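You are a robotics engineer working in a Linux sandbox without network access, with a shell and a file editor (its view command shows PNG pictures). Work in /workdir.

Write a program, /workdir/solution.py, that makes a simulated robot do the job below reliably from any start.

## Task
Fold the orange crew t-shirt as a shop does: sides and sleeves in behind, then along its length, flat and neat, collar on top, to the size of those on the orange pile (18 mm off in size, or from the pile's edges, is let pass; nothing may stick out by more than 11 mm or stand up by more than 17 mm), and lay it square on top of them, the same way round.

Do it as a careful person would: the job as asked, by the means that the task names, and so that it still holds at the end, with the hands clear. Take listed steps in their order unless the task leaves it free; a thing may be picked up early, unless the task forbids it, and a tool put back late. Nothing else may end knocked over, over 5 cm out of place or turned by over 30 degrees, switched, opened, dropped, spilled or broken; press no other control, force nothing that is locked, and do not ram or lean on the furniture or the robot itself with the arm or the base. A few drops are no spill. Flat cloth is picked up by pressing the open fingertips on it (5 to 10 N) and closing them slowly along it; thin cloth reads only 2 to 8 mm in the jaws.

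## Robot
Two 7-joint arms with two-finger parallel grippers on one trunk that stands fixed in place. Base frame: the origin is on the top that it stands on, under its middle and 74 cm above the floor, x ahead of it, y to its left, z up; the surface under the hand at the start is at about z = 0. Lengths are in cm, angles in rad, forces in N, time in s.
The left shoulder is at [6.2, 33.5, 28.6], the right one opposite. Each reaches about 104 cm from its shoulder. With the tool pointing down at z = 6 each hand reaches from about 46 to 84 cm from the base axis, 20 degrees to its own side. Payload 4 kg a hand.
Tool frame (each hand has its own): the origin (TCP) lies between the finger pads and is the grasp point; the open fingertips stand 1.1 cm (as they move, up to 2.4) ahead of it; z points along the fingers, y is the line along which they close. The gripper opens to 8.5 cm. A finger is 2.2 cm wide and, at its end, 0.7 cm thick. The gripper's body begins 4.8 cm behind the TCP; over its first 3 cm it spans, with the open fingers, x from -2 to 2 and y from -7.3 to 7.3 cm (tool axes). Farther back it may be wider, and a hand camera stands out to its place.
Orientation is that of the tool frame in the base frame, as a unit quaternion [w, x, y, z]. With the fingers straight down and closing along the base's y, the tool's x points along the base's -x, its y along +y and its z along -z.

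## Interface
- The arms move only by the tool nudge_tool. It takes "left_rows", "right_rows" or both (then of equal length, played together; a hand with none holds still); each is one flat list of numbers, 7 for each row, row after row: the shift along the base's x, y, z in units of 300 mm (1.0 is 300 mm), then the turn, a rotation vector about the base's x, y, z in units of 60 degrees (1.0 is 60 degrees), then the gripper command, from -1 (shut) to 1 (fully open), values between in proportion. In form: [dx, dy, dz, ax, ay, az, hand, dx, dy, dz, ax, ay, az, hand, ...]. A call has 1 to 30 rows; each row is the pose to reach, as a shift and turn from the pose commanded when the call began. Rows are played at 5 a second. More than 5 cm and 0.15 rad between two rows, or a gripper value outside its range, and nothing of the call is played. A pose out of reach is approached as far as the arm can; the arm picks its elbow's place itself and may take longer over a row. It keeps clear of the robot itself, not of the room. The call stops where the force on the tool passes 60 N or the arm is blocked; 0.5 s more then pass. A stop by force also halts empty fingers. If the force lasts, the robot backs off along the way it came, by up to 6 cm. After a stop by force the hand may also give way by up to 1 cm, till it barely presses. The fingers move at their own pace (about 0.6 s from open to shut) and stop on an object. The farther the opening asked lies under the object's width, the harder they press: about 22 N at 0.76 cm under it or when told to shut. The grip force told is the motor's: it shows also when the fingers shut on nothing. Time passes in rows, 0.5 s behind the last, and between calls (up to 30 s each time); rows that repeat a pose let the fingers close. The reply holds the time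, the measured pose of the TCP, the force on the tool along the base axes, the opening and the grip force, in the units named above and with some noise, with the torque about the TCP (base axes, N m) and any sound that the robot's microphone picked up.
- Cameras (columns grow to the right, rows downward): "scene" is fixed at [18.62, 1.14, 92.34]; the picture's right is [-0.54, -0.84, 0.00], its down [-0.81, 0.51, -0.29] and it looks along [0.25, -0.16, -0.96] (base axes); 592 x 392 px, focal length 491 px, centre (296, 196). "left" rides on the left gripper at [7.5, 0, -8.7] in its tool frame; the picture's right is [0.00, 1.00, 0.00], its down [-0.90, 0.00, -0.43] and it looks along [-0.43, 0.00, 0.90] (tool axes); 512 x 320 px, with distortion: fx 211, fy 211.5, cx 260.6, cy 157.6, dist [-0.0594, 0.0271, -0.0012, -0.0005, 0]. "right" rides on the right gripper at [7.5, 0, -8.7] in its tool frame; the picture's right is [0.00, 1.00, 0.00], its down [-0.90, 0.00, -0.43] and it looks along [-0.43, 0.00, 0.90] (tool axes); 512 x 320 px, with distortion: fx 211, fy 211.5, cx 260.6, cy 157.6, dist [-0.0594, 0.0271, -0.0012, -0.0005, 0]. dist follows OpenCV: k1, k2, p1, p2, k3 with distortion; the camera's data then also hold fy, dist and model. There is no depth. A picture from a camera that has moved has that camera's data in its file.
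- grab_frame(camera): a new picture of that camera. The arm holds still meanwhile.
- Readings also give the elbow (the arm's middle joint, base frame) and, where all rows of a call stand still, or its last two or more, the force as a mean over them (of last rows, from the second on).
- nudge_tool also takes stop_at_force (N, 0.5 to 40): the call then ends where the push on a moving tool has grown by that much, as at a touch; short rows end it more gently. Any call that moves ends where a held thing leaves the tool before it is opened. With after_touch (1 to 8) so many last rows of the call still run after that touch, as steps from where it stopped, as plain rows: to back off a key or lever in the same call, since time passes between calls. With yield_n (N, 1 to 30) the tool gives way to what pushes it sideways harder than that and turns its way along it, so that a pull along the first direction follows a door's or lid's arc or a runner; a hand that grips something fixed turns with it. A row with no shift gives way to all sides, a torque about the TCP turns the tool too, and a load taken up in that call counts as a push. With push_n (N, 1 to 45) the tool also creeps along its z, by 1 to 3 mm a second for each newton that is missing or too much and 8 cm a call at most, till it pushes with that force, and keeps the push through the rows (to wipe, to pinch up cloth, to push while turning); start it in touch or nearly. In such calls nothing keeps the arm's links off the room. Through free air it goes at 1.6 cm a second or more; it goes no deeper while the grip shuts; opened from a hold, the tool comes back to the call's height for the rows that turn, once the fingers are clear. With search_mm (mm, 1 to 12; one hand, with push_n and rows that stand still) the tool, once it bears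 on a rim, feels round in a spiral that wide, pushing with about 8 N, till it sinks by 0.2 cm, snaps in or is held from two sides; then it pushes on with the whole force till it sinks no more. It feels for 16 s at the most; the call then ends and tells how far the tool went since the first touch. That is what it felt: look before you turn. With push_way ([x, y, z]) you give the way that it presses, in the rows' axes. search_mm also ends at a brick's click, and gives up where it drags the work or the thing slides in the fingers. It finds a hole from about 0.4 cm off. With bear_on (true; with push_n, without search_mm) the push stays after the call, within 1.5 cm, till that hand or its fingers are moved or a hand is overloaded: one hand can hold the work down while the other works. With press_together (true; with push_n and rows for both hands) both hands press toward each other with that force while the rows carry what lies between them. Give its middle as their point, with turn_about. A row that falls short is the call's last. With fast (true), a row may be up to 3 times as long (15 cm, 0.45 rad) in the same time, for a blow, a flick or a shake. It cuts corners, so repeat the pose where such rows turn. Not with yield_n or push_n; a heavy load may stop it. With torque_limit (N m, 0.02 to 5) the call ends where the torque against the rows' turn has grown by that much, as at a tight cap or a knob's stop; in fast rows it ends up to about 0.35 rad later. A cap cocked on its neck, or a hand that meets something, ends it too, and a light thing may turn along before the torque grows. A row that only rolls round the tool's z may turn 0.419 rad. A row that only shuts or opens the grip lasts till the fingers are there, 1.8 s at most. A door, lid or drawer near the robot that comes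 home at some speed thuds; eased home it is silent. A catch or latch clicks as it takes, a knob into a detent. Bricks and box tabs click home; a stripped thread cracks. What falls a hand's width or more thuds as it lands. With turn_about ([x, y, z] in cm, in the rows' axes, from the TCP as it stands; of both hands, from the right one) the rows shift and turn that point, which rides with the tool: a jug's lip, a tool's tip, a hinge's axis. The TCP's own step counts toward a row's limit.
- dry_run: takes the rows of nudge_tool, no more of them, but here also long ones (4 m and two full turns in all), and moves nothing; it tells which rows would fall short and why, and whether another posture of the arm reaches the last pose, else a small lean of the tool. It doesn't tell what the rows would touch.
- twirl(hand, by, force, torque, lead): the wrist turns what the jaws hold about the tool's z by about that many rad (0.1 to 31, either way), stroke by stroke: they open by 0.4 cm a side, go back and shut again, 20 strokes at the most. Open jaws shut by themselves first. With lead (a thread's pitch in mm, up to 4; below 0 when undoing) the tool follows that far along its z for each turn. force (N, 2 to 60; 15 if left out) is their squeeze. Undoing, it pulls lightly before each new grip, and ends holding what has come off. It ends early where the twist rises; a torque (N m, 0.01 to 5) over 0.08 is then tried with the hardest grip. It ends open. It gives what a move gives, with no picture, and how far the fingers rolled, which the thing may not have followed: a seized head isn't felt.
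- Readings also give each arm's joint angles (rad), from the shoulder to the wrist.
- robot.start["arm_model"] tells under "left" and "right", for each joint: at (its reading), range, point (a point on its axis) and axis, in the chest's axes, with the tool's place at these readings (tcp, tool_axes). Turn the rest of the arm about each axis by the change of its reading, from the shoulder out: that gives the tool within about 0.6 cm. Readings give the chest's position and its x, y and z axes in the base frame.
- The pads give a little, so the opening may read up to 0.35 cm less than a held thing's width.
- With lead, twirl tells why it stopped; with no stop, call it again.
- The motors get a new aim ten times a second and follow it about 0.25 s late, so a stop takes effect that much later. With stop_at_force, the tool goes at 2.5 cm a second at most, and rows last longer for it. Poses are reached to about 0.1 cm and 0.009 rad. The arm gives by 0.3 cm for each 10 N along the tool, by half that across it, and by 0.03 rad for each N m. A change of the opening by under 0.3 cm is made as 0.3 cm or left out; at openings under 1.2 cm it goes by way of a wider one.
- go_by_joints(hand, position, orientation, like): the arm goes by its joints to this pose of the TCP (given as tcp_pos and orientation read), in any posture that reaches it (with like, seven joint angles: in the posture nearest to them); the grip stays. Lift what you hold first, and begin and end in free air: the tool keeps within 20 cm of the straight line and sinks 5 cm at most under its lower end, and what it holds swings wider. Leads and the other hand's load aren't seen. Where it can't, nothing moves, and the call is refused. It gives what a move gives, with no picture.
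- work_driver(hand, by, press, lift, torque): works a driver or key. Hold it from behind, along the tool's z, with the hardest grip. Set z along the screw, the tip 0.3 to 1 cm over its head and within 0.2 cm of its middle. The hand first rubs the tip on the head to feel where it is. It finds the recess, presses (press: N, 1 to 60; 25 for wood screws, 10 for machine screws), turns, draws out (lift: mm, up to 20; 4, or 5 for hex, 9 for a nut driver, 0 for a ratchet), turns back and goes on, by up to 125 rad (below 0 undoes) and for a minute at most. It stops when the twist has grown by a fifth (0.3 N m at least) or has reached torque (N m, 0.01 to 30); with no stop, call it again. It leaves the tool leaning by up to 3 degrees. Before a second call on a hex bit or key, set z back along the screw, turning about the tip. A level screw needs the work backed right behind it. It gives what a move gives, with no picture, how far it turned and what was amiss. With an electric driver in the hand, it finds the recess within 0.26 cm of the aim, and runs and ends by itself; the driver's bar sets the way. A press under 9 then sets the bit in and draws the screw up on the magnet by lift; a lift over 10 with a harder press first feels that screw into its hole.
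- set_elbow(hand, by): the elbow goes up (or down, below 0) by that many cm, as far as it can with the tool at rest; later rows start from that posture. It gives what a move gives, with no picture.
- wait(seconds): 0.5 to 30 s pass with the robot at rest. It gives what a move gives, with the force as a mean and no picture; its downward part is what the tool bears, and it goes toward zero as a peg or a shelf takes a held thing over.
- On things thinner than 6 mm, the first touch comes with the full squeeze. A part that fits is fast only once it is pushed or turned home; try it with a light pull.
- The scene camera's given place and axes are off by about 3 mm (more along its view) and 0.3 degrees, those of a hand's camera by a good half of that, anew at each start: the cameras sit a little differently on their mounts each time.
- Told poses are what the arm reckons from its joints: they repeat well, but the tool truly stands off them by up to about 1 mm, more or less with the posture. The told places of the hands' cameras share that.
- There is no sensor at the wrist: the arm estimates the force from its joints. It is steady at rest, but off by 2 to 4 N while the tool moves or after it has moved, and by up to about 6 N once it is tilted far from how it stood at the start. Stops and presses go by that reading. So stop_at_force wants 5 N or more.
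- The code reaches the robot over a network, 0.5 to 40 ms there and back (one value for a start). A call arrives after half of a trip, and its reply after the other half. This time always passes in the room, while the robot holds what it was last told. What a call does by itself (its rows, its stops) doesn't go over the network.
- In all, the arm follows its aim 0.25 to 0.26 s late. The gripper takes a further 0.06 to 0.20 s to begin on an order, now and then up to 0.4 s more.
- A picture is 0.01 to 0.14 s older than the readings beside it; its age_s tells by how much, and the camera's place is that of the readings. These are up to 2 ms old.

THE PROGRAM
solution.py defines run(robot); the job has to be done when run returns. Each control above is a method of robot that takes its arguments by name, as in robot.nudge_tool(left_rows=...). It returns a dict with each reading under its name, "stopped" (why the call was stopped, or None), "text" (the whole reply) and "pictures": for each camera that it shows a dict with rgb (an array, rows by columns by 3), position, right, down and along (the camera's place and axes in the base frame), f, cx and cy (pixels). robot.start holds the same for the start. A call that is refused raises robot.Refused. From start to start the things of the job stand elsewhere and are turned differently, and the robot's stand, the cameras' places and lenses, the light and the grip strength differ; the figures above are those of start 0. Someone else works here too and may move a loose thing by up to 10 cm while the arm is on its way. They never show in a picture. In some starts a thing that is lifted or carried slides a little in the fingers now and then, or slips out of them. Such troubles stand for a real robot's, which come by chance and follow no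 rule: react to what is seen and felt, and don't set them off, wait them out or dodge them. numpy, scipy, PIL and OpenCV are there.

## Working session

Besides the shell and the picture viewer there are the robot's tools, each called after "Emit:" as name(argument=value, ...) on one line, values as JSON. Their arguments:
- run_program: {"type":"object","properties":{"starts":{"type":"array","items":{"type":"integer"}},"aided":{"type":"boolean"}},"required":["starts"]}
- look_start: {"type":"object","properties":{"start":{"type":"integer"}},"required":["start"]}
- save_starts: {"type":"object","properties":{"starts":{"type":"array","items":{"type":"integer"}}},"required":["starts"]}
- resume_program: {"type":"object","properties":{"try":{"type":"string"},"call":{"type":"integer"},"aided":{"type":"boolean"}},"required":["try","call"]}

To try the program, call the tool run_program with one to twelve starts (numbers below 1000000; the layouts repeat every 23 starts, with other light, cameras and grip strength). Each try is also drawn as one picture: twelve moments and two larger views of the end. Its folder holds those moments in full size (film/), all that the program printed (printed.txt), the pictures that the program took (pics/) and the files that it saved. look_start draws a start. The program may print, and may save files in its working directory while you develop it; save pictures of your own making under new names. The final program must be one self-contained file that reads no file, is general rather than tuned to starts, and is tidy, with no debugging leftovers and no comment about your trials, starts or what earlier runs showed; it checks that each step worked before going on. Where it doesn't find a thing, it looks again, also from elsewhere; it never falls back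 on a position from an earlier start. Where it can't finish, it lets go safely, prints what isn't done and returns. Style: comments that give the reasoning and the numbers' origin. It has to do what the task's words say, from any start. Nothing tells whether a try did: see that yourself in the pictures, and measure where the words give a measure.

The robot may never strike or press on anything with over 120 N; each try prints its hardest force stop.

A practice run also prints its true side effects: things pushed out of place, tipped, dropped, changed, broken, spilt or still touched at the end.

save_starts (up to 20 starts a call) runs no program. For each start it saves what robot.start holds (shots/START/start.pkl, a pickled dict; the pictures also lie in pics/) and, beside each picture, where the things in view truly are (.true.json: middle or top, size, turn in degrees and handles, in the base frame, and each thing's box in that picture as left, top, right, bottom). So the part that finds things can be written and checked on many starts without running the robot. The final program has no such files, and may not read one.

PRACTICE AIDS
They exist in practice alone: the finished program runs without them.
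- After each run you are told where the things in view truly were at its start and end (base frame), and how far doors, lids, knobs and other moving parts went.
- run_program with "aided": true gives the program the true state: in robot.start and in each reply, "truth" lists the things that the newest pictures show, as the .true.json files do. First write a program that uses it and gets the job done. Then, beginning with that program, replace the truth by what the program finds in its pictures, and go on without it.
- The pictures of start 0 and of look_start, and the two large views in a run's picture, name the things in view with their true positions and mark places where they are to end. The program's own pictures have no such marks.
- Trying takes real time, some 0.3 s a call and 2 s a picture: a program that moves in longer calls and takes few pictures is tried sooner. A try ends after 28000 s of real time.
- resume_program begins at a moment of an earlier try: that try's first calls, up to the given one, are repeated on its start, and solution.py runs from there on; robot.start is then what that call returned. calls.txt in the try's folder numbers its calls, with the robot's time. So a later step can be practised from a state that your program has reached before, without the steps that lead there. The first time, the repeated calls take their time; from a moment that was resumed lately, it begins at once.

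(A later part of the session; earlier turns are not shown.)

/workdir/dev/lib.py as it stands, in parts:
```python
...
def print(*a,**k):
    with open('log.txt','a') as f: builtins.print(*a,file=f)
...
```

```bash
cd /workdir; cat dev/dbg.py dev/dbg2.py dev/ed.py dev/sim.py dev/lg.sh; cat dev/st.py dev/tt.py
```

```text
# development helpers, appended to the program's parts
import os, time, pickle, traceback
def log(*a):
    with open('log.txt','a') as f: print(*a,file=f)
def start_no():
    import re
    return int(re.findall(r'start(\d+)',os.getcwd())[-1])
class Spy:
    def __init__(s,robot):
        s.robot=robot; s.start=robot.start; s.Refused=robot.Refused; s.n=0; s.pics=[]; s.tag=''; s.truth={}; s.last=robot.start; s.t0=time.time()
        s.note(robot.start)
        if 'arm_model' not in s.start:
            log('resumed; keys',list(s.start))
            s.start={**pickle.load(open(f'/workdir/shots/{start_no()%23}/start.pkl','rb')),**s.start}
    def note(s,r):
        for t in r.get('truth',[]) or []:
            if 'crew' in t['name']: s.truth['shirt']=t
            elif 'folded' in t['name'] and t['centre'][2]>2: s.truth['pile']=t
    def __getattr__(s,name):
        f=getattr(s.robot,name)
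        def call(**k):
            t=time.time(); s.n+=1
            try: r=f(**k)
            except Exception as e:
                log(f'#{s.n} {name} REFUSED {e}'); raise
            s.note(r)
            if name=='grab_frame':
                s.pics.append((f'#{s.n} {s.tag}',k['camera'],dict(r['pictures'][k['camera']],joints={h:s.last[h+'_joint angles'] for h in HANDS},truth=dict(s.truth))))
                t=s.truth.get('shirt',{})
                log(f'#{s.n} pic[{len(s.pics)-1}] {k["camera"]} {s.tag}',*[t.get(x) for x in('own_corners','neck','lies_open','top_z')])
            elif 'time' in r:
                s.last=r
                hs=[h for h in HANDS if h+'_rows' in k or k.get('hand')==h] or HANDS
                log(f'#{s.n} {name[:5]} {s.tag} t={r["time"]} real={time.time()-t:.0f}',*[f"{h[0]}:{np.round(r[h+'_tcp_pos'],1).tolist()} F{r[h+'_wrist_force']} o{r[h+'_opening']}" for h in hs],(r['stopped'] or '')[:110])
            return r
        return call
    def save(s):
        pickle.dump(s.pics,open('pics.pkl','wb')); log('END real',round(time.time()-s.t0),'sim',s.last['time'])
_shown=[0]
def show(grid,rgb,name,marks=(),lines=(),box=None):
    im=np.ascontiguousarray(rgb[::-1,::-1].astype('u1')); k=2 if grid.cell>=.2 and im.shape[0]<400 else 1
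    im=cv2.resize(im,None,fx=k,fy=k,interpolation=cv2.INTER_CUBIC)
    def px(p):
        i=(np.asarray(p)[:2]-grid.low)/grid.cell
        return int((grid.shape[1]-.5-i[1])*k),int((grid.shape[0]-.5-i[0])*k)
    for j,l in enumerate(lines): cv2.polylines(im,[np.array([px(p) for p in l])],True,[(0,255,0),(0,255,255),(255,0,255)][j%3],1)
    for j,p in enumerate(marks):
        cv2.circle(im,px(p),3,(0,0,255),-1); cv2.putText(im,str(j),px(p),0,.45,(255,255,255),1)
    _shown[0]+=1
    cv2.imwrite(f'top_{_shown[0]:02d}_{name}.png',im[:,:,::-1])
def variant():
    import fcntl
    with open('/workdir/dev/queue.txt','r+') as f:
        fcntl.flock(f,fcntl.LOCK_EX); L=f.read().split(); f.seek(0); f.truncate(); f.write(' '.join(L[1:]))
    log('variant',L[:1]); return L[0] if L else 'a'
def plan_pic(self,plan,name,poly=None):
    b=self.bench; k=2; g=b.grid; im=np.stack([(b.depth(g.xy)>0)*(90+90*(b.clearance>0))]*3,-1).astype('u1'); im=np.ascontiguousarray(cv2.resize(im,None,fx=k,fy=k)[::-1,::-1])
    px=lambda p:(int((g.shape[1]-.5-(p[1]-g.low[1]))*k),int((g.shape[0]-.5-(p[0]-g.low[0]))*k))
    cv2.fillPoly(im,[np.array([px(p) for p in b.pile.corners()])],(60,120,200))
    if poly is not None: cv2.polylines(im,[np.array([px(p) for p in poly])],True,(0,0,0),1)
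    for h,P in plan.poses.items():
        c=(255,0,0) if h=='left' else (0,0,255); cv2.polylines(im,[np.array([px(p) for p,r in P])],False,c,1); cv2.circle(im,px(P[0][0]),4,c,1); cv2.circle(im,px(max(P,key=lambda t:t[0][2])[0]),3,c,-1)
    _shown[0]+=1; cv2.imwrite(f'plan_{_shown[0]:02d}_{name}.png',im[40:-40,30:-30])
def _note(self,*a):
    if isinstance(a[-1],Plan): plan_pic(self,a[-1],a[0],getattr(self,'poly',None)); a=a[:-1]
    log('NOTE',*[np.round(x,1).tolist() if isinstance(x,(np.ndarray,float)) and np.size(x)>1 else (round(float(x),2) if isinstance(x,float) else x) for x in a],'cpu',round(time.process_time()))
_states=[]
def mosaic(view):
    P=view.grid.points(view.z); rgb=np.zeros((*view.grid.shape,3)); ws=np.zeros(view.grid.shape)+1e-30
    for p in view.pictures:
        seen,c=p.sample(P,p.rgb); w=seen*(unit(p.eye-P)[...,2]/norm(p.eye-P)*50)**12; rgb+=c*w[...,None]; ws+=w
    return rgb/ws[...,None]
def _show(self,cloth,name,lines=(),marks=None):
    v=cloth.view; t=self.rig.robot.truth.get('shirt'); b=self.bench
    c=np.clip(((cloth.centre-v.grid.low)/v.grid.cell).astype(int),0,None); n=int((40 if cloth.area>620 or 'lane' in name else 22)/v.grid.cell); lo=np.maximum(c-n,0); rgb=mosaic(v)[lo[0]:c[0]+n,lo[1]:c[1]+n]
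    g=Grid(v.grid.low+lo*v.grid.cell,v.grid.low+(lo+rgb.shape[:2])*v.grid.cell-1e-6,v.grid.cell)
    k=v.grid.read(np.arange(v.known.size).reshape(v.known.shape).astype('f4'),cloth.rim[cloth.true_edge],0).astype(int)
    full=mosaic(v); full.reshape(-1,3)[k]=(0,255,0); rgb=full[lo[0]:c[0]+n,lo[1]:c[1]+n]
    show(g,rgb,name,(t['own_corners']+[t['neck']] if t else []) if marks is None else marks,[None][:0]+list(lines))
    log('SEE',name,'area',round(cloth.area),'print',round(cloth.print_area),'unseen',cloth.unseen,'centre',np.round(cloth.centre,1))
    spy=self.rig.robot; ids=[[i for i,(_,_,d) in enumerate(spy.pics) if d['rgb'] is p.rgb] for p in v.pictures]
    _states.append(dict(name=name,pics=[i[0] for i in ids if i],centre=(v.grid.xy[0,0]+v.grid.xy[-1,-1])/2,pile=b.pile.__dict__,normal=b.normal,offset=b.offset,clearance=b.clearance,walls=self.rig.walls,colours=dict(b.colours),truth=t,call=spy.n))
    pickle.dump(_states,open('states.pkl','wb')); pickle.dump(spy.pics,open('pics.pkl','wb'))
Job.note=_note; Job.show=_show
def why(g,ways):
    out=[];T={}
    for h,W in ways.items():
        arm=g.arms[h]; best=None
        for price,poses,note in W:
            for sw in SWIVELS:
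                q=arm.postures(poses[0][0][None],poses[0][1][None],np.array([sw])); row=[]
                for k,(p,r) in enumerate(poses):
                    p0,r0=poses[max(k-1,0)]; w=(0,'')
                    for f in(.25,.5,.75,1):
                        goal=p0+(p-p0)*f; q=arm.follow(q,goal[None],(Rotation.from_rotvec(turn_between(r0,r)*f).as_matrix()@r0)[None],3); s=arm.spheres(q)
                        m=np.minimum(q-arm.low,arm.high-q)[0]; wl=g.walls; g.walls=[]; a=g.strain(h,q,s)[0]; g.walls=wl; b=g.strain(h,q,s)[0]-a; j=(short(m,.2)/.15).max()**2
                        c={'j%d'%m.argmin():j,'wall':b,'near':a-j,'miss':3*short(.3,norm(arm.forward(q)[0][0]-goal))}; kk=max(c,key=c.get); w=max(w,(sum(c.values()),kk))
                    row.append(w)
                if best is None or max(row)[0]<max(best)[0]: best=row; P=poses
        out.append(h+' '+' '.join(f'{k}:{v:.1f}{n}@{np.round(P[k][0]).tolist()}' for k,(v,n) in enumerate(best) if v>.7) if best else h+' noway')
    return ' | '.join(out)
_choose=Rig.choose
def _ch(self,prices,build,*a,**k):
    try: return _choose(self,prices,build,*a,**k)
    except Trouble:
        for i in np.argsort(prices)[[0,3,12,40] if len(prices)>40 else [0]]: log('WHY',round(float(prices[i]),2),why(self,build(i)))
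        raise
if os.environ.get('WHY'): Rig.choose=_ch

def _top(self,view,name,lines=()):
    t=self.rig.robot.truth; sh=t.get('shirt'); show(view.grid,mosaic(view),name,sh['own_corners']+[sh['neck']] if sh else [],lines)
    if sh and 'pile' in t:
        P=facing(t['pile']['centre'][:2],t['pile']['yaw']-90)
        log('TRUTH c',P.local(np.array(sh['centre'][:2])).round(1),'top',sh['top_z'],'corners',P.local(np.array(sh['corners'])[:,:2]).round(1).tolist(),'own',P.local(np.array(sh['own_corners']+[sh['neck']])[:,:2]).round(1).tolist(),'pile moved',self.bench.pile.local(P.origin).round(1))
Job.show_top=_top
def sub(p,a,b):
    p='/workdir/'+p; s=open(p).read(); assert s.count(a)==1,(p,a,s.count(a)); open(p,'w').write(s.replace(a,b))
def between(p,a,z,b):
    p='/workdir/'+p; s=open(p).read(); i=s.index(a); j=s.index(z,i) if z else len(s); open(p,'w').write(s[:i]+b+s[j:])
A,B,C,D,E,F,G=('src/'+n+'.py' for n in('a_base','b_rig','c_see','d_bench','e_shirt','f_hands','g_job'))
# sim.py layouts : run solution.py on the kinematic mock with drawn pictures
import sys,os,time; sys.path.insert(0,'/workdir/dev')
from mock import Mock
import numpy as np,cv2,json
from scipy.spatial.transform import Rotation
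LAY={0:(0,59,63,31.6,28.5,23,42,-2),1:(0,53.5,58,32,29,-30,33,-17),2:(-45,38.4,119,68.1,52.4,-54,52,32),3:(0,48.6,63,31.2,30,5,27,-8),4:(-45,38.4,82,46.7,35,-27,20,-4),5:(-45,38.4,119,75,51,-36,55,28),6:(0,48.6,48,29,21,6,27,-27),7:(-45,38.4,107,70.7,48.5,-40,42,21),8:(0,38.6,123,15,86,6,17,58),9:(-45,33.4,98,51.9,40.8,-71,36,14),10:(-45,43.5,108,69.5,47.1,-12,38,12),11:(-45,33.4,106,53,46,-28,41,15),12:(-45,43.5,113,72,53,-50,48,19),13:(-45,33.4,115,60,53.3,-52,52,23),14:(0,58.6,104,35.8,67.7,17,40,40),15:(-45,38.4,102,54.4,37.1,-66,37,11),16:(-45,33.4,117,67.7,53.9,-37,47,30),17:(-45,33.4,117,72,58,-36,56,38),18:(0,53.6,48,24.3,13.8,1,31,-23),19:(0,53.6,68,34.4,38.7,-23,32,3),20:(-45,38.4,112,66.6,41.2,-19,47,24),21:(-45,38.4,83,43.6,28.3,-71,27,0),22:(-45,38.4,112,67.5,50.9,-30,46,12)}
class Sim(Mock):
    def __init__(s,ns,L):
        super().__init__(ns,L,Sim.draw); a,s.d,s.end,px,py,pa,hx,hy=LAY[L]; H=ns['heading']; s.n=H(a); s.pile=ns['Slab']((px,py),H(pa),(23.7,21.5),4.1)
        s.poly=np.array([hx,hy])+H(np.arange(0,360,40))*np.array([13,9,10,9,11,9,10,8,9])[:,None]; s.slab=None; s.z=0; s.rays={}
    def set_elbow(s,hand,by):
        p,R=s.A[hand].forward(s.q[hand])[:2]; s.q[hand]=s.A[hand].postures(p,R,np.array([.2])); return s.reply()
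    def reply(s):
        r=super().reply()
        for h in s.A: r[h+'_elbow']=s.A[h].forward(s.q[h])[2][0,3].tolist()
        return r
    def draw(s,cam):
        d=dict(s.start['pictures'][cam]); ns=s.ns
        if cam!='scene':
            p,R=(v[0] for v in s.A[cam].forward(s.q[cam])[:2])
            d.update(position=p+R@[7.5,0,-8.7],right=R@[0,1,0],down=R@[-.902,0,-.432],along=R@[-.432,0,.902],dist=[0]*5)
        h,w=d['rgb'].shape[:2]; v,u=np.mgrid[:h,:w]
        ray=((u-d['cx'])/d['f'])[...,None]*d['right']+((v-d['cy'])/d.get('fy',d['f']))[...,None]*d['down']+d['along']; e=np.array(d['position'])
        hit=lambda z:e[:2]+ray[...,:2]*((z-e[2])/np.minimum(ray[...,2],-1e-2))[...,None]
        xy=hit(0); im=np.zeros((h,w,3),'f4'); im[:]=(190,152,108); dep=s.d-xy@s.n
        im[dep<0]=(185,136,93); im[(dep>82)|(xy@ns['left_of'](s.n)>s.end)]=(150,135,125)
        def slab(S,z):
            im[S.distance(hit(z-1.7 if z>3 else .5))<0]=(205,105,58); k=ns['print_pattern'](S.local(hit(z-.6)))[...,None]; im[:]=im*(1-k)+k*np.array([235,215,200])
        slab(s.pile,4.1)
        if s.poly is not None:
            m=np.zeros((1000,1000),'u1'); cv2.fillPoly(m,[np.round((s.poly[:,::-1]+100)*4).astype('i4')],1); i=np.clip(np.round((hit(.5)+100)*4),0,999).astype(int)
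            im[m[i[...,0],i[...,1]]>0]=(205,105,58)
        if s.slab is not None: slab(s.slab,s.slab.top)
        if getattr(s,'marks',None) is not None: k=ns['print_pattern'](s.marks.local(hit(.5)))[...,None]; im[:]=im*(1-k)+k*np.array([235,215,200])
        d['rgb']=im.astype('u1'); return d
def go(L):
    os.makedirs(f'/tmp/mock_start{L}',exist_ok=True); os.chdir(f'/tmp/mock_start{L}'); os.system('rm -f *')
    ns={}; exec(compile(open('/workdir/solution.py').read(),'solution.py','exec'),ns); m=Sim(ns,L); J=ns['Job']
    def hook(name,f):
        if not hasattr(J,name): return
        old=getattr(J,name)
        def new(self,*a,**k):
            r=old(self,*a,**k); f(r,self,*a); return r
        setattr(J,name,new)
    exec(open('/workdir/dev/hooks.py').read(),{**ns,'hook':hook,'m':m})
    t=time.time(); ns['run'](m)
    L_=open('log.txt').readlines(); pat=sys.argv[2].split(',') if len(sys.argv)>2 else ['NOTE lay']
    return f'== {L} {time.time()-t:.0f}s\n'+''.join(l[:220].rstrip()+'\n' for l in L_ if any(p in l for p in pat))+(''.join(L_[-3:-2]) if any('Traceback' in l for l in L_) else '')
if __name__=='__main__':
    from multiprocessing import Pool
    Ls=range(23) if sys.argv[1]=='all' else [int(x) for x in sys.argv[1].split(',')]
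    with Pool(2) as p:
        for r in p.imap(go,Ls): print(r,end='',flush=True)
#!/bin/bash
# lg.sh run [pattern]
for d in /workdir/runs/$1*; do s=${d##*start}; echo "== ${d##*/} L$((s%23))"; grep -E "${2:-NOTE|SEE|LEN|SIDE|FIT|WID|STAY|Trouble|Error|WHY|^no|END}" $d/log.txt | sed 's/ cpu [0-9]*//' | cut -c1-${W:-170}; done
# load recorded states as Cloth objects
import sys,glob,pickle,os,re,numpy as np,cv2
sys.path.insert(0,'/workdir/dev')
import builtins
ns={}; exec(compile(''.join(open(f).read() for f in sorted(glob.glob('/workdir/src/[a-y]_*.py')))+open('/workdir/dev/dbg.py').read()+open('/workdir/dev/dbg2.py').read(),'src','exec'),ns)
globals().update({k:v for k,v in ns.items() if k[0]!='_'})
class Fake:
    def __init__(s,n): s.start=pickle.load(open(f'/workdir/shots/{n%23}/start.pkl','rb'))
def states(pattern,names=None):
    for d in sorted(x for p in pattern.split(',') for x in glob.glob('/workdir/runs/'+p)):
        if not os.path.exists(d+'/states.pkl'): continue
        S=pickle.load(open(d+'/states.pkl','rb')); P=pickle.load(open(d+'/pics.pkl','rb')); n=int(d.split('start')[-1])
        for k,s in enumerate(S):
            if names and not any(s['name'].startswith(x) for x in names): continue
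            j=Job(Fake(n)); b=j.bench; p=s['pile']; b.pile=Slab(p['centre'],p['along'],p['size'],p['top']); b.normal=s['normal']; b.along=left_of(b.normal); b.offset=s['offset']; b.clearance=s['clearance']; j.rig.walls=s['walls']; b.colours=s['colours']
            pics=[Picture(P[i][2],P[i][1],{h:j.rig.arms[h].spheres(np.array([P[i][2]['joints'][h]]))[0] for h in HANDS}) for i in s['pics']]
            yield f"{d.split('/')[-1][:3]}s{n}.{k}{s['name']}",j,s,pics
def cloths(pattern,names=None):
    for name,j,s,pics in states(pattern,names):
        yield name,j,s,Cloth(TopView(pics,j.bench,s['centre'],55,.5,j.bench.pile.box(1.5)),j.bench)
def tile(c,name,lines=(),marks=(),W=330,half=38,view=None,centre=None):
    v=view or c.view; g=v.grid; centre=c.centre if centre is None else centre; rgb=np.pad(mosaic(v),((200,200),(200,200),(0,0))); i=((centre-g.low)/g.cell).astype(int)+200; n=int(half/g.cell)
    im=cv2.resize(rgb[i[0]-n:i[0]+n,i[1]-n:i[1]+n][::-1,::-1,::-1].astype('u1'),(W,W),interpolation=cv2.INTER_AREA if W<2*n else cv2.INTER_CUBIC); c0=g.low+(i-200-.5)*g.cell
    px=lambda p:(int(round(W/2-(p[1]-c0[1])*W/2/half)),int(round(W/2-(p[0]-c0[0])*W/2/half)))
    for k,l in enumerate(lines): cv2.polylines(im,[np.array([px(p) for p in l])],False,[(0,255,0),(255,255,0),(255,0,255)][k%3],1)
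    for k,p in enumerate(marks): cv2.circle(im,px(p),3,(255,0,0),-1); cv2.putText(im,str(k),px(p),0,.45,(255,255,255),1)
    for r,t in enumerate(name.split('\n')): cv2.putText(im,t,(3,13+15*r),0,.45,(0,0,0),3); cv2.putText(im,t,(3,13+15*r),0,.45,(0,255,255),1)
    return im
def sheet(ims,c=6):
    while len(ims)%c: ims.append(ims[0]*0)
    cv2.imwrite('/workdir/dev/v.png',np.vstack([np.hstack(ims[i:i+c]) for i in range(0,len(ims),c)]))
# tt.py cols size glob... : sheet of top views (cropped about the middle by CROP)
import sys,glob,cv2,numpy as np,os,re
c,W=int(sys.argv[1]),int(sys.argv[2]); k=float(os.environ.get('CROP',1))
key=lambda f:[int(x) for x in re.findall(r'\d+',f)]
fs=sorted({f for g in sys.argv[3:] for f in glob.glob('/workdir/runs/'+g)},key=key); ims=[]
for f in fs:
    a=cv2.imread(f); h,w=a.shape[:2]; a=a[int(h*(1-k)/2):int(h*(1+k)/2),int(w*(1-k)/2):int(w*(1+k)/2)]
    s=W/max(a.shape[:2]); a=cv2.resize(a,None,fx=s,fy=s,interpolation=cv2.INTER_AREA)[:W,:W]; im=np.zeros((W,W,3),'u1'); im[:a.shape[0],:a.shape[1]]=a
    d=f.split('/')[-2]; t=f"{d[:3]}s{d.split('start')[1]}L{key(d)[1]%23} {f.split('/')[-1][:-4].replace('top_','')}"
    cv2.putText(im,t,(3,13),0,.45,(0,0,0),3); cv2.putText(im,t,(3,13),0,.45,(0,255,255),1); ims.append(im)
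while len(ims)%c: ims.append(ims[0]*0)
cv2.imwrite('/workdir/dev/v.png',np.vstack([np.hstack(ims[i:i+c]) for i in range(0,len(ims),c)]))
```

```bash
cd /workdir; grep -n "force\|passes" runs/080_start542/log.txt | head; n=$(grep -n "force" runs/080_start542/log.txt | head -1 | cut -d: -f1); sed -n "$((n-8)),$((n+5))p" runs/080_start542/log.txt | cut -c1-260; ls runs/080_start542 | head -50
```

```text
71:#57 nudge  t=159.2 real=9 l:[37.5, 58.2, 3.2] F[0.1, 2.6, 1.7] o2.64 r:[18.5, 5.8, 3.3] F[1.2, 0.3, 0.5] o2.69 stopped in row 2 (left hand): the force on the tool passed its limit at 60 N (the readings are from after the 
72:NOTE Trouble stopped in row 2 (left hand): the force on the tool passed its limit at 60 N (the readings are from after the stop); the commanded pose is now the measured one cpu 112
#49 nudge  t=150.2 real=7 l:[73.9, 41.1, 37.9] F[0.7, 0.3, 0.6] o0.32 r:[57.2, -4.6, 37.9] F[0.8, 1.2, -0.7] o0.41 
#50 nudge  t=151.0 real=6 l:[74.2, 42.2, 37.9] F[0.4, 0.2, 0.0] o0.32 r:[56.8, -5.8, 38.0] F[0.7, 2.0, -1.0] o0.41 
#51 nudge  t=151.7 real=6 l:[74.4, 42.8, 38.0] F[-0.3, -0.2, 0.0] o0.32 r:[56.6, -6.4, 38.0] F[1.2, 1.7, 0.7] o0.41 
#52 nudge  t=152.6 real=6 l:[74.7, 43.3, 38.0] F[-0.2, -1.7, -0.1] o0.32 r:[56.4, -6.9, 38.0] F[1.3, 1.3, 0.2] o0.41 
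#53 nudge  t=153.3 real=5 l:[74.9, 43.8, 38.0] F[-0.4, -2.4, 0.0] o0.32 r:[56.2, -7.4, 38.0] F[-0.4, 3.8, -0.4] o0.41 
#54 nudge  t=154.1 real=5 l:[75.1, 44.3, 37.9] F[-0.7, -2.6, 0.5] o0.32 r:[56.0, -8.0, 38.0] F[0.7, 2.9, 0.7] o0.41 
#55 nudge  t=154.8 real=6 l:[75.4, 44.9, 38.0] F[-2.5, -2.8, 0.4] o0.32 r:[55.7, -8.5, 38.0] F[2.3, 4.2, -0.8] o0.41 
#56 nudge  t=158.3 real=38 l:[37.5, 58.2, 3.3] F[0.1, -0.8, 1.7] o0.32 r:[18.5, 5.8, 3.4] F[0.8, 3.4, 1.0] o0.41 
#57 nudge  t=159.2 real=9 l:[37.5, 58.2, 3.2] F[0.1, 2.6, 1.7] o2.64 r:[18.5, 5.8, 3.3] F[1.2, 0.3, 0.5] o2.69 stopped in row 2 (left hand): the force on the tool passed its limit at 60 N (the readings are from after the 
NOTE Trouble stopped in row 2 (left hand): the force on the tool passed its limit at 60 N (the readings are from after the stop); the commanded pose is now the measured one cpu 112
#58 nudge  t=160.5 real=12 l:[37.5, 58.1, 3.8] F[0.8, 1.8, 1.9] o8.52 
#59 nudge  t=162.1 real=11 l:[37.5, 58.1, 16.0] F[0.0, -0.5, 1.7] o8.52 
#60 nudge  t=163.5 real=8 r:[18.5, 5.8, 3.8] F[0.1, 0.3, 1.0] o8.48 
#61 nudge  t=164.9 real=10 r:[18.4, 5.8, 16.0] F[0.2, -0.5, 0.1] o8.48 
calls.txt
film
film.png
log.txt
pics
pics.pkl
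plan_02_lay.png
plan_04_lay.png
plan_06_lay.png
plan_08_lay.png
plan_10_lay.png
plan_12_lay.png
plan_14_lay.png
plan_16_lay.png
plan_18_lay.png
plan_20_lay.png
plan_22_lay.png
printed.txt
solution.py
states.pkl
top_01_heap.png
top_03_lane.png
top_05_lane.png
top_07_unknown.png
top_09_side.png
top_11_strip.png
top_13_lane.png
top_15_lane.png
top_17_diag.png
top_19_lane.png
top_21_lane.png
```

```bash
cd /workdir; cat dev/t33.py dev/t34.py; cat dev/hooks.py; sed -n 28,36p src/d_bench.py; grep -n "def cramp" -A8 src/d_bench.py
```

```text
from st import *
ims=[]
for name,j,s,c in cloths(sys.argv[1],['side','diag']):
    if c.print_area<42: continue
    fr,m=find_print(c.view,c.mask); sh=facing(fr.world((SLAB_MIDDLE,0)),bearing(-fr.first)); t=name+f' m{m:.2f}'; marks=[]
    for f in (sh,mirrored(sh)):
        a,ga=c.fit_shoulder(f); b,gb=c.fit_corner(f); H=[h.placed(x) for h,x in zip(fold_holds(),(a,b))]; marks+=[h.point for h in H]
        t+=f'\nsh {ga:.2f} hem {gb:.2f} side {c.sides(f,[24,28])[:,1].round(1)} c {f.local(b.world(HEM)).round(0)}'
    ims.append(tile(c,t,[sh.world(np.r_[OUTLINE,OUTLINE[:1]])],marks,W=400,half=34))
sheet(ims,5)
from st import *
ims=[]
want=sys.argv[2].split(',') if len(sys.argv)>2 else None
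for name,j,s,c in cloths(sys.argv[1],['side','diag']):
    if want and not any(w in name for w in want): continue
    F=c.flanks(); t=name+'\n'+' '.join(f'{f[0]:.1f}' for f in F)
    im=tile(c,t,[c.rim[[k,(k+1)%len(c.rim)]]+[[0,0],[.7,.7]] for k in c.corners for _ in range(3)],[c.rim[k] for k in F[0][1]] if F else [],W=330,half=36); ims.append(im)
sheet(ims,6)
def put(f,poly,up=True): m.poly=f.world(poly); m.marks=Frame(f.world((36.4,0)),-f.first,f.second) if up else None
def lay(r,j,plan):
    f,k=plan.frame,plan.kind; d=max(f.local(p[:2])[1] for P in plan.poses.values() for p,_ in P[4:5]); m.slab=None
    if k is j.lane: put(f,[(0,-1),(7,15),(7,40),(0,min(56,d-5)),(-7,40),(-7,15)],0)
    elif k is j.diagonal:
        g=Frame(f.origin,f.first*np.random.choice([1,-1]),-f.second); s=shirt_in(g,HEM*MIRROR,TIP)
        uv=f.local(s.world(along_rim(OUTLINE[3:]))); uv[:,1]=np.maximum(uv[:,1]+min(d-36,0),np.minimum(uv[:,1],3*(1-abs(uv[:,0])/32)+1)); put(f,uv,0)
    elif k is j.side:
        s=shirt_in(f,*SIDE_HANDS); m.sides=getattr(m,'sides',0)+1
        put(s,np.array([(u,np.clip(v,-9,18)) for u,v in along_rim(OUTLINE)]),m.sides>1)
    else: put(shirt_in(f,*FOLD_HANDS),STRIP)
def slide(r,j,plan):
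    f=plan.frame
    if m.slab is None: put(f,STRIP)
    else: m.slab=Slab(f.origin,f.first,(24.4,21.3),2.8)
def tuck(r,j,*a):
    if not j.slides: m.slab=Slab(*r,(24.4,21.3),2.8); m.poly=m.marks=None
def pull(f,j,*a): m.slab=Slab(m.pile.centre,m.pile.along,(24.4,21.3),6.9)
hook('lay',lay); hook('slide',slide); hook('fold_length',tuck); hook('pull',pull)

    def __init__(self, rig):
        self.rig, self.pile = rig, None
        self.grid = Grid((-50, -100), (120, 130), 1.0)
        self.bare = np.zeros(self.grid.shape, bool)
        self.seen = np.zeros(self.grid.shape, bool)
        self.steps = []
        self.columns = np.array([arm.shoulder[:2] for arm in rig.arms.values()])
        self.start_spheres = np.concatenate([rig.spheres(h)[0] for h in HANDS])
114:    def cramp(self, xy):
115-        """A price for cloth that lies on points (the last axis but one). Lying partly
116-        on the pile or hanging over the edge is less bad than meeting a column; with
117-        a quarter over the edge it may slide to the floor."""
118-        over, clear = np.clip(-self.depth(xy) / 3, 0, 1).mean(-1), np.minimum(self.clear(xy), self.fence(xy))
119-        return (short(clear, 1.0).max(-1) / 5 + 3 * (clear < 0).mean(-1)
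120-                + 2 * over + (over / 0.15) ** 4 + 6 * np.clip(1 - self.pile.distance(xy) / 2, 0, 1).mean(-1))
121-
122-
```

```bash
cd /workdir; sed -n 54,60p runs/080_start542/calls.txt | cut -c1-600; cat runs/080_start542/printed.txt | head; grep -l "passed its limit" runs/*/log.txt | head -30; grep -h "passed its limit" runs/0[5-8]*/log.txt | grep -v NOTE | cut -c1-230 | head -20
```

```text
54 154.1 s nudge_tool
55 154.8 s nudge_tool
56 158.3 s nudge_tool
57 159.2 s nudge_tool
58 160.5 s nudge_tool
59 162.1 s nudge_tool
60 163.5 s nudge_tool
runs/058_start464/log.txt
runs/080_start542/log.txt
#85 nudge  t=176.9 real=39 l:[36.4, 42.0, 6.7] F[-4.6, 0.5, 12.6] o0.28 r:[16.5, 7.2, 6.8] F[0.4, 0.8, -0.4] o0.32 stopped in row 16 (left hand): the force on the tool passed its limit at 60 N (the readings are from after the
<run_path>.Trouble: stopped in row 16 (left hand): the force on the tool passed its limit at 60 N (the readings are from after the stop); the commanded pose is now the measured one
#57 nudge  t=159.2 real=9 l:[37.5, 58.2, 3.2] F[0.1, 2.6, 1.7] o2.64 r:[18.5, 5.8, 3.3] F[1.2, 0.3, 0.5] o2.69 stopped in row 2 (left hand): the force on the tool passed its limit at 60 N (the readings are from after the 
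```

View /workdir/runs/080_start542/film.png

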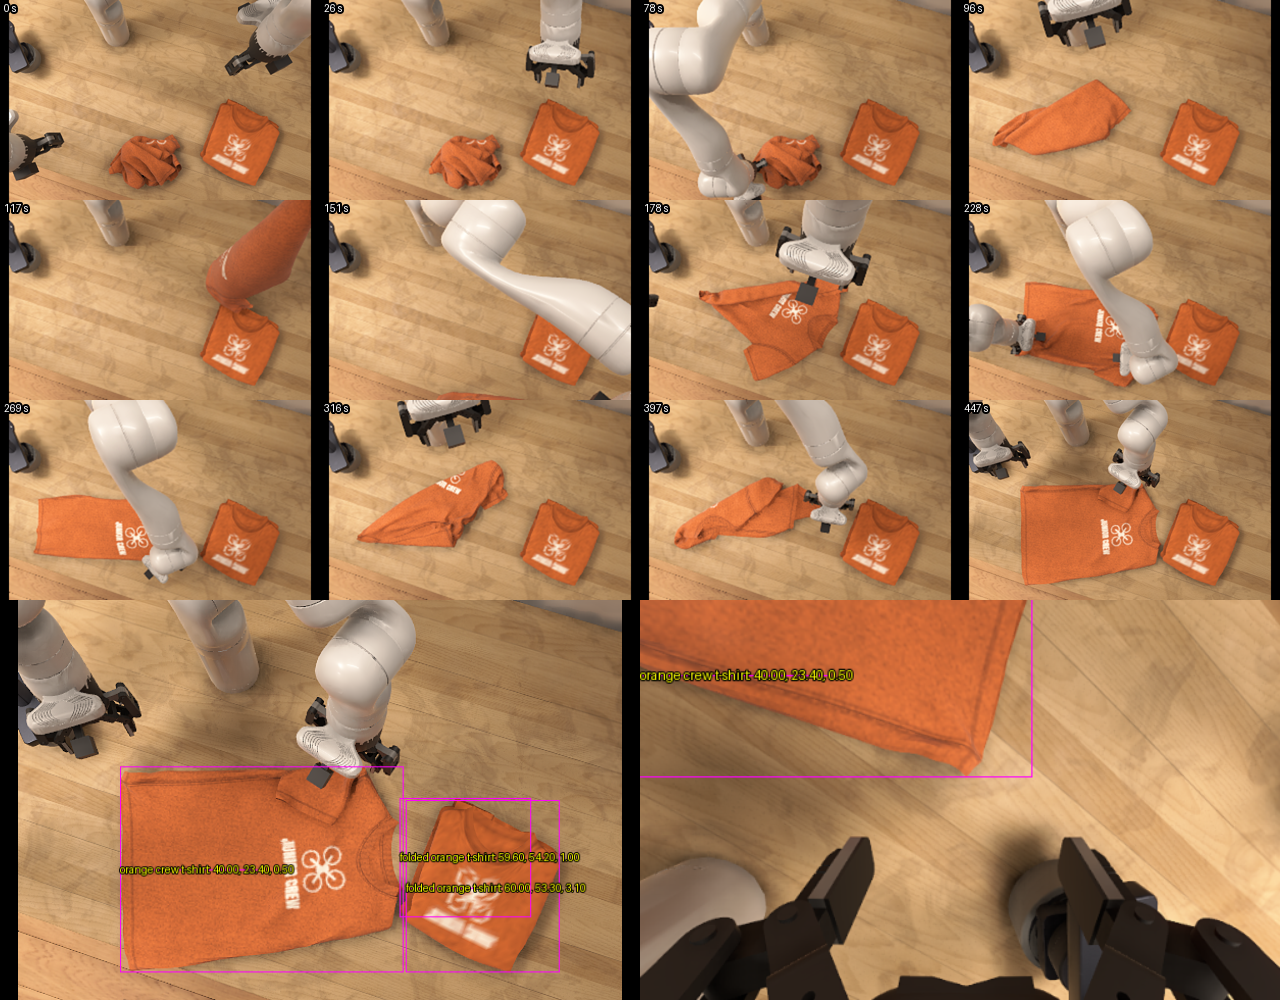

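```bash
cd /workdir; cat dev/exp19.py; for d in runs/08[1-7]*; do echo "== $d"; grep -E "variant|onpile|TRUTH|NOTE packet|NOTE pile|side" $d/log.txt | sed 's/ cpu [0-9]*//' | cut -c1-260; done; grep -h "NOTE pile" runs/080_start531/log.txt runs/080_start539/log.txt
```

```text
def body(robot):
    global SCOOP,GRIP_U
    v=variant().split(','); SCOOP=float(v[0]); GRIP_U=float(v[2])
    j=resumed(robot); j.rig.block=j.bench.pile; j.tucks=4; j.bite=float(v[1])
    c=np.array(robot.truth['shirt']['centre'][:2])
    r=j.stack(c); log('RESULT',r, r and j.lies_well(j.placed)); robot.wait(seconds=.5)
== runs/081_start531
variant ['11,4']
NOTE packet [45.3, 35.9] -56 [24.3, 22.1] -0.0 0.92 [-0.4, 0.5] 3.1 0.89
NOTE pile [68.4, 52.5] -55.35 [23.7, 21.4] 4.1 0.97843003
TRUTH c [0.2 0.3] top 8.1 corners [[10.9, 10.1], [-8.3, 11.9], [-10.0, -10.9], [9.8, -10.1]] own [[-11.2, -5.9], [-9.4, 4.7], [-4.9, -2.3], [-3.5, 3.2], [-11.2, 1.5]] pile moved [-0.1 -0.3]
NOTE onpile [0.6, 0.2, -0.6, 1.4] [0.8, -1.1, -0.5, 1.6] -0.5 0.92
TRUTH c [0.1 0.9] top 7.5 corners [[11.6, 10.2], [-9.7, 12.4], [-10.4, -10.1], [9.6, -9.8]] own [[-11.6, -5.1], [-9.4, 4.9], [-5.0, -1.8], [-3.7, 3.7], [-11.6, 2.4]] pile moved [-0.1 -0.3]
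NOTE onpile [0.9, -0.1, -0.4, 2.2] [1.0, -2.2, -0.3, 3.1] -3.2 0.92
== runs/082_start539
variant ['11,4']
NOTE packet [63.4, 20.0] -15 [24.4, 22.4] 0.1 0.93 [-2.0, -0.8] 2.8 0.89
NOTE pile [69.7, 47.4] -13.25 [24.0, 21.6] 4.1 0.98331094
TRUTH c [-0.7 -0.7] top 8.3 corners [[9.3, -11.3], [9.0, 9.1], [-8.7, 12.1], [-11.9, -11.2]] own [[-12.2, -7.4], [-7.4, 6.2], [-4.4, -1.1], [-5.5, 0.1], [-11.6, 1.1]] pile moved [-0.1 -0.3]
NOTE onpile [0.6, 1.4, -1.1, 1.3] [1.2, -0.9, -1.2, 1.6] -0.6 0.92
TRUTH c [-0.8 -0.1] top 7.6 corners [[9.3, -10.7], [9.7, 9.4], [-9.1, 12.8], [-12.2, -11.0]] own [[-12.5, -7.0], [-7.6, 6.5], [-4.5, -0.4], [-5.6, 0.5], [-12.3, 1.7]] pile moved [-0.1 -0.3]
NOTE onpile [0.9, 1.1, -1.1, 1.9] [1.6, -1.4, -1.0, 3.1] -4.7 0.93
== runs/083_start539
variant ['11,4,-0.3']
NOTE packet [63.4, 20.0] -15 [24.4, 22.4] 0.1 0.93 [-2.0, -0.9] 2.8 0.89
NOTE pile [69.7, 47.4] -13.11 [24.0, 21.6] 4.1 0.98173296
TRUTH c [-0.  -1.2] top 8.1 corners [[10.5, -11.1], [9.2, 8.8], [-8.2, 11.4], [-11.5, -11.5]] own [[-11.5, -8.2], [-7.2, 6.2], [-3.7, -1.6], [-5.0, -0.6], [-11.0, 0.3]] pile moved [-0.2 -0.1]
NOTE onpile [0.2, 1.4, -1.2, 1.2] [0.8, -0.8, -0.7, 1.6] -0.7 0.92
TRUTH c [ 0.1 -1. ] top 7.4 corners [[11.3, -10.7], [9.5, 9.7], [-8.5, 11.7], [-11.4, -11.4]] own [[-11.5, -8.1], [-7.3, 6.1], [-3.6, -1.3], [-5.0, -0.5], [-11.3, 0.4]] pile moved [-0.2 -0.1]
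NOTE onpile [0.2, 1.0, -0.8, 1.3] [0.4, -0.8, 0.1, 2.4] -4.2 0.93
== runs/084_start539
variant ['11,3.2,0.7']
NOTE packet [63.4, 20.0] -15 [24.4, 22.4] 0.2 0.93 [-2.0, -0.9] 2.8 0.89
NOTE pile [69.7, 47.4] -13.26 [24.0, 21.6] 4.1 0.9819727
TRUTH c [-0.  -0.8] top 8.3 corners [[9.6, -11.4], [9.5, 9.2], [-5.5, 11.4], [-11.8, -10.9]] own [[-11.9, -7.5], [-6.0, 3.0], [-4.1, -1.1], [-4.9, 0.2], [-9.3, 0.9]] pile moved [-0.1 -0.3]
NOTE onpile [0.3, 1.5, -1.1, 1.8] [1.1, -0.9, -0.9, 2.0] -2.3 0.92
TRUTH c [ 0.1 -0.6] top 7.6 corners [[10.3, -11.2], [10.4, 9.3], [-6.0, 11.4], [-11.8, -10.7]] own [[-11.9, -7.4], [-6.0, 3.0], [-3.9, -0.8], [-5.0, 0.1], [-9.2, 1.0]] pile moved [-0.1 -0.3]
NOTE onpile [-0.0, 1.5, -0.8, 1.7] [0.5, -0.9, 0.3, 2.7] -5.1 0.93
== runs/085_start531
variant ['11,3.2,0.7']
NOTE packet [45.3, 35.9] -56 [24.3, 22.0] 0.1 0.91 [-0.4, 0.4] 3.1 0.89
NOTE pile [68.4, 52.5] -55.36 [23.6, 21.4] 4.1 0.9779731
TRUTH c [ 1.4 -0.9] top 8.3 corners [[11.4, 10.0], [-9.3, 5.9], [-8.9, -12.8], [11.6, -10.7]] own [[-9.7, -9.2], [-6.6, 0.9], [-3.6, -3.8], [-2.9, 1.7], [-9.8, -0.0]] pile moved [-0.2 -0. ]
NOTE onpile [-0.9, 1.6, 0.3, 1.1] [-0.4, -0.4, 0.3, 0.9] 3.2 0.92
TRUTH c [ 1.7 -0.8] top 7.8 corners [[12.0, 9.9], [-9.9, 6.5], [-8.9, -12.6], [12.0, -10.5]] own [[-9.6, -9.1], [-6.4, 0.8], [-3.3, -3.8], [-2.6, 1.4], [-9.9, 0.5]] pile moved [-0.2 -0. ]
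NOTE onpile [-0.9, 1.5, 0.8, 0.8] [-1.1, -1.3, 1.2, 1.8] 1.5 0.92
== runs/086_start539
variant ['11,4.8,-1.0']
NOTE packet [63.4, 20.0] -15 [24.4, 22.4] 0.1 0.93 [-2.0, -0.8] 2.8 0.89
NOTE pile [69.7, 47.4] -13.12 [24.0, 21.6] 4.1 0.98216355
TRUTH c [-0.6 -0.8] top 8.7 corners [[9.4, -11.6], [9.0, 8.7], [-8.9, 11.4], [-11.7, -11.2]] own [[-12.3, -6.4], [-8.6, 7.0], [-4.1, -1.2], [-5.1, 0.8], [-11.8, 1.0]] pile moved [-0.2 -0.1]
NOTE onpile [1.1, 2.1, -1.1, 1.3] [1.4, 0.1, -0.8, 1.5] -4.6 0.93
TRUTH c [-0.6 -0.5] top 7.4 corners [[9.9, -11.0], [9.2, 8.9], [-9.1, 11.9], [-11.9, -11.1]] own [[-12.4, -6.3], [-8.9, 7.2], [-4.2, -1.1], [-5.1, 0.7], [-12.0, 1.0]] pile moved [-0.2 -0.1]
NOTE onpile [1.0, 1.3, -1.0, 1.6] [0.9, -0.5, 0.2, 2.8] -7.7 0.93
== runs/087_start531
variant ['11,4.8,-1.0']
NOTE packet [45.3, 35.9] -56 [24.3, 22.0] 0.1 0.91 [-0.4, 0.4] 3.1 0.89
NOTE pile [68.4, 52.5] -55.4 [23.7, 21.4] 4.1 0.9782089
TRUTH c [1.2 0.8] top 8.2 corners [[11.3, 11.5], [-8.1, 11.8], [-9.0, -10.9], [11.3, -9.1]] own [[-9.8, -6.5], [-9.5, 4.7], [-3.7, -2.2], [-2.5, 3.3], [-10.4, 1.1]] pile moved [-0.1 -0.3]
NOTE onpile [-0.5, 0.2, 0.2, 1.3] [-0.4, -0.9, 0.4, 1.5] 4.1 0.91
TRUTH c [1.5 1.2] top 7.5 corners [[12.3, 11.6], [-8.7, 11.8], [-9.0, -10.7], [11.8, -8.6]] own [[-9.7, -6.3], [-9.5, 5.4], [-3.4, -2.2], [-2.5, 3.4], [-10.1, 1.2]] pile moved [-0.1 -0.3]
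NOTE onpile [-0.5, -0.0, 0.8, 1.5] [-1.1, -2.0, 1.0, 2.5] 2.8 0.92
NOTE pile [68.4, 52.3] -55.17 [23.6, 21.4] 4.2 0.96907675 cpu 3
NOTE pile [68.4, 52.5] -55.4 [23.6, 21.4] 4.2 0.9531132 cpu 111
NOTE pile [69.7, 46.9] -13.12 [23.9, 21.6] 4.2 0.9523004 cpu 2
NOTE pile [69.7, 47.4] -13.16 [24.0, 21.6] 4.2 0.98048735 cpu 112
```

```bash
cd /workdir; ls shots/0 shots/0/pics; python3 - <<'E'
import json,glob
for L in (0,2,10):
    f=sorted(glob.glob(f'shots/{L}/pics/*scene*.true.json'))[0]
    d=json.load(open(f))
    for t in (d if isinstance(d,list) else d.get('things',d)): print(L,t)
E
```

```text
shots/0:
pics
start.pkl

shots/0/pics:
000_left.json
000_left.png
000_left.true.json
000_right.json
000_right.png
000_right.true.json
000_scene.json
000_scene.png
000_scene.true.json
0 {'name': 'orange crew t-shirt', 'centre': [42.4, -1.8, 3.0], 'corners': [[51.8, -11.2, 1.5], [43.3, 8.8, 1.3], [31.0, 1.8, 0.6], [42.4, -11.8, 0.9]], 'top_z': 8.8, 'own_corners': [[50.2, -3.7, 0.2], [43.5, 1.1, 0.5], [43.5, 6.8, 0.1], [48.0, -10.6, 0.1]], 'lies_open': 0.18, 'neck': [32.5, 0.6, 0.9], 'box': [193, 160, 294, 287]}
0 {'name': 'folded orange t-shirt', 'centre': [31.6, 28.5, 3.1], 'size': [21.5, 24.4, 2.1], 'yaw': 113.0, 'tilt': 0, 'foot_top_z': [2.1, 4.1], 'box': [39, 301, 209, 392]}
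0 {'name': 'folded orange t-shirt', 'centre': [30.8, 27.5, 1.0], 'size': [21.5, 24.4, 2.1], 'yaw': 111.0, 'tilt': 0, 'foot_top_z': [-0.2, 2.2], 'box': [135, 297, 216, 392]}
2 {'name': 'orange crew t-shirt', 'centre': [51.8, 32.3, 3.0], 'corners': [[50.3, 19.1, 1.5], [60.6, 38.2, 1.3], [47.4, 43.4, 0.6], [44.0, 26.0, 0.9]], 'top_z': 8.8, 'own_corners': [[55.1, 25.0, 0.2], [54.7, 33.3, 0.5], [59.2, 36.8, 0.1], [48.4, 22.4, 0.1]], 'lies_open': 0.18, 'neck': [47.4, 41.5, 0.9], 'box': [141, 203, 294, 310]}
10 {'name': 'orange crew t-shirt', 'centre': [38.3, 12.0, 3.0], 'corners': [[39.8, -1.3, 1.5], [45.6, 19.7, 1.3], [31.5, 21.7, 0.6], [32.1, 4.0, 0.9]], 'top_z': 8.8, 'own_corners': [[43.2, 5.6, 0.2], [40.9, 13.6, 0.5], [44.5, 18.0, 0.1], [37.2, 1.5, 0.1]], 'lies_open': 0.18, 'neck': [32.0, 20.0, 0.9], 'box': [228, 176, 298, 250]}
10 {'name': 'folded orange t-shirt', 'centre': [69.5, 47.1, 3.1], 'size': [21.5, 24.4, 2.1], 'yaw': 78.0, 'tilt': 0, 'foot_top_z': [2.1, 4.1], 'box': [51, 174, 150, 263]}
10 {'name': 'folded orange t-shirt', 'centre': [68.5, 46.8, 1.0], 'size': [21.5, 24.4, 2.1], 'yaw': 75.0, 'tilt': 0, 'foot_top_z': [-0.2, 2.2], 'box': [109, 175, 155, 262]}
```

```bash
cd /workdir; ls runs/087_start531 runs/087_start531/pics; CROP=0.6 python3 dev/tt.py 4 400 '08[3567]*/top_*onpile*'
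```

```text
runs/087_start531:
calls.txt
film
film.png
log.txt
pics
pics.pkl
plan_02_pull.png
printed.txt
solution.py
states.pkl
top_01_packet.png
top_03_onpile.png
top_04_onpile.png

runs/087_start531/pics:
169_left.json
169_left.png
171_left.json
171_left.png
173_left.json
173_left.png
175_left.json
175_left.png
184_left.json
184_left.png
191_left.json
191_left.png
```

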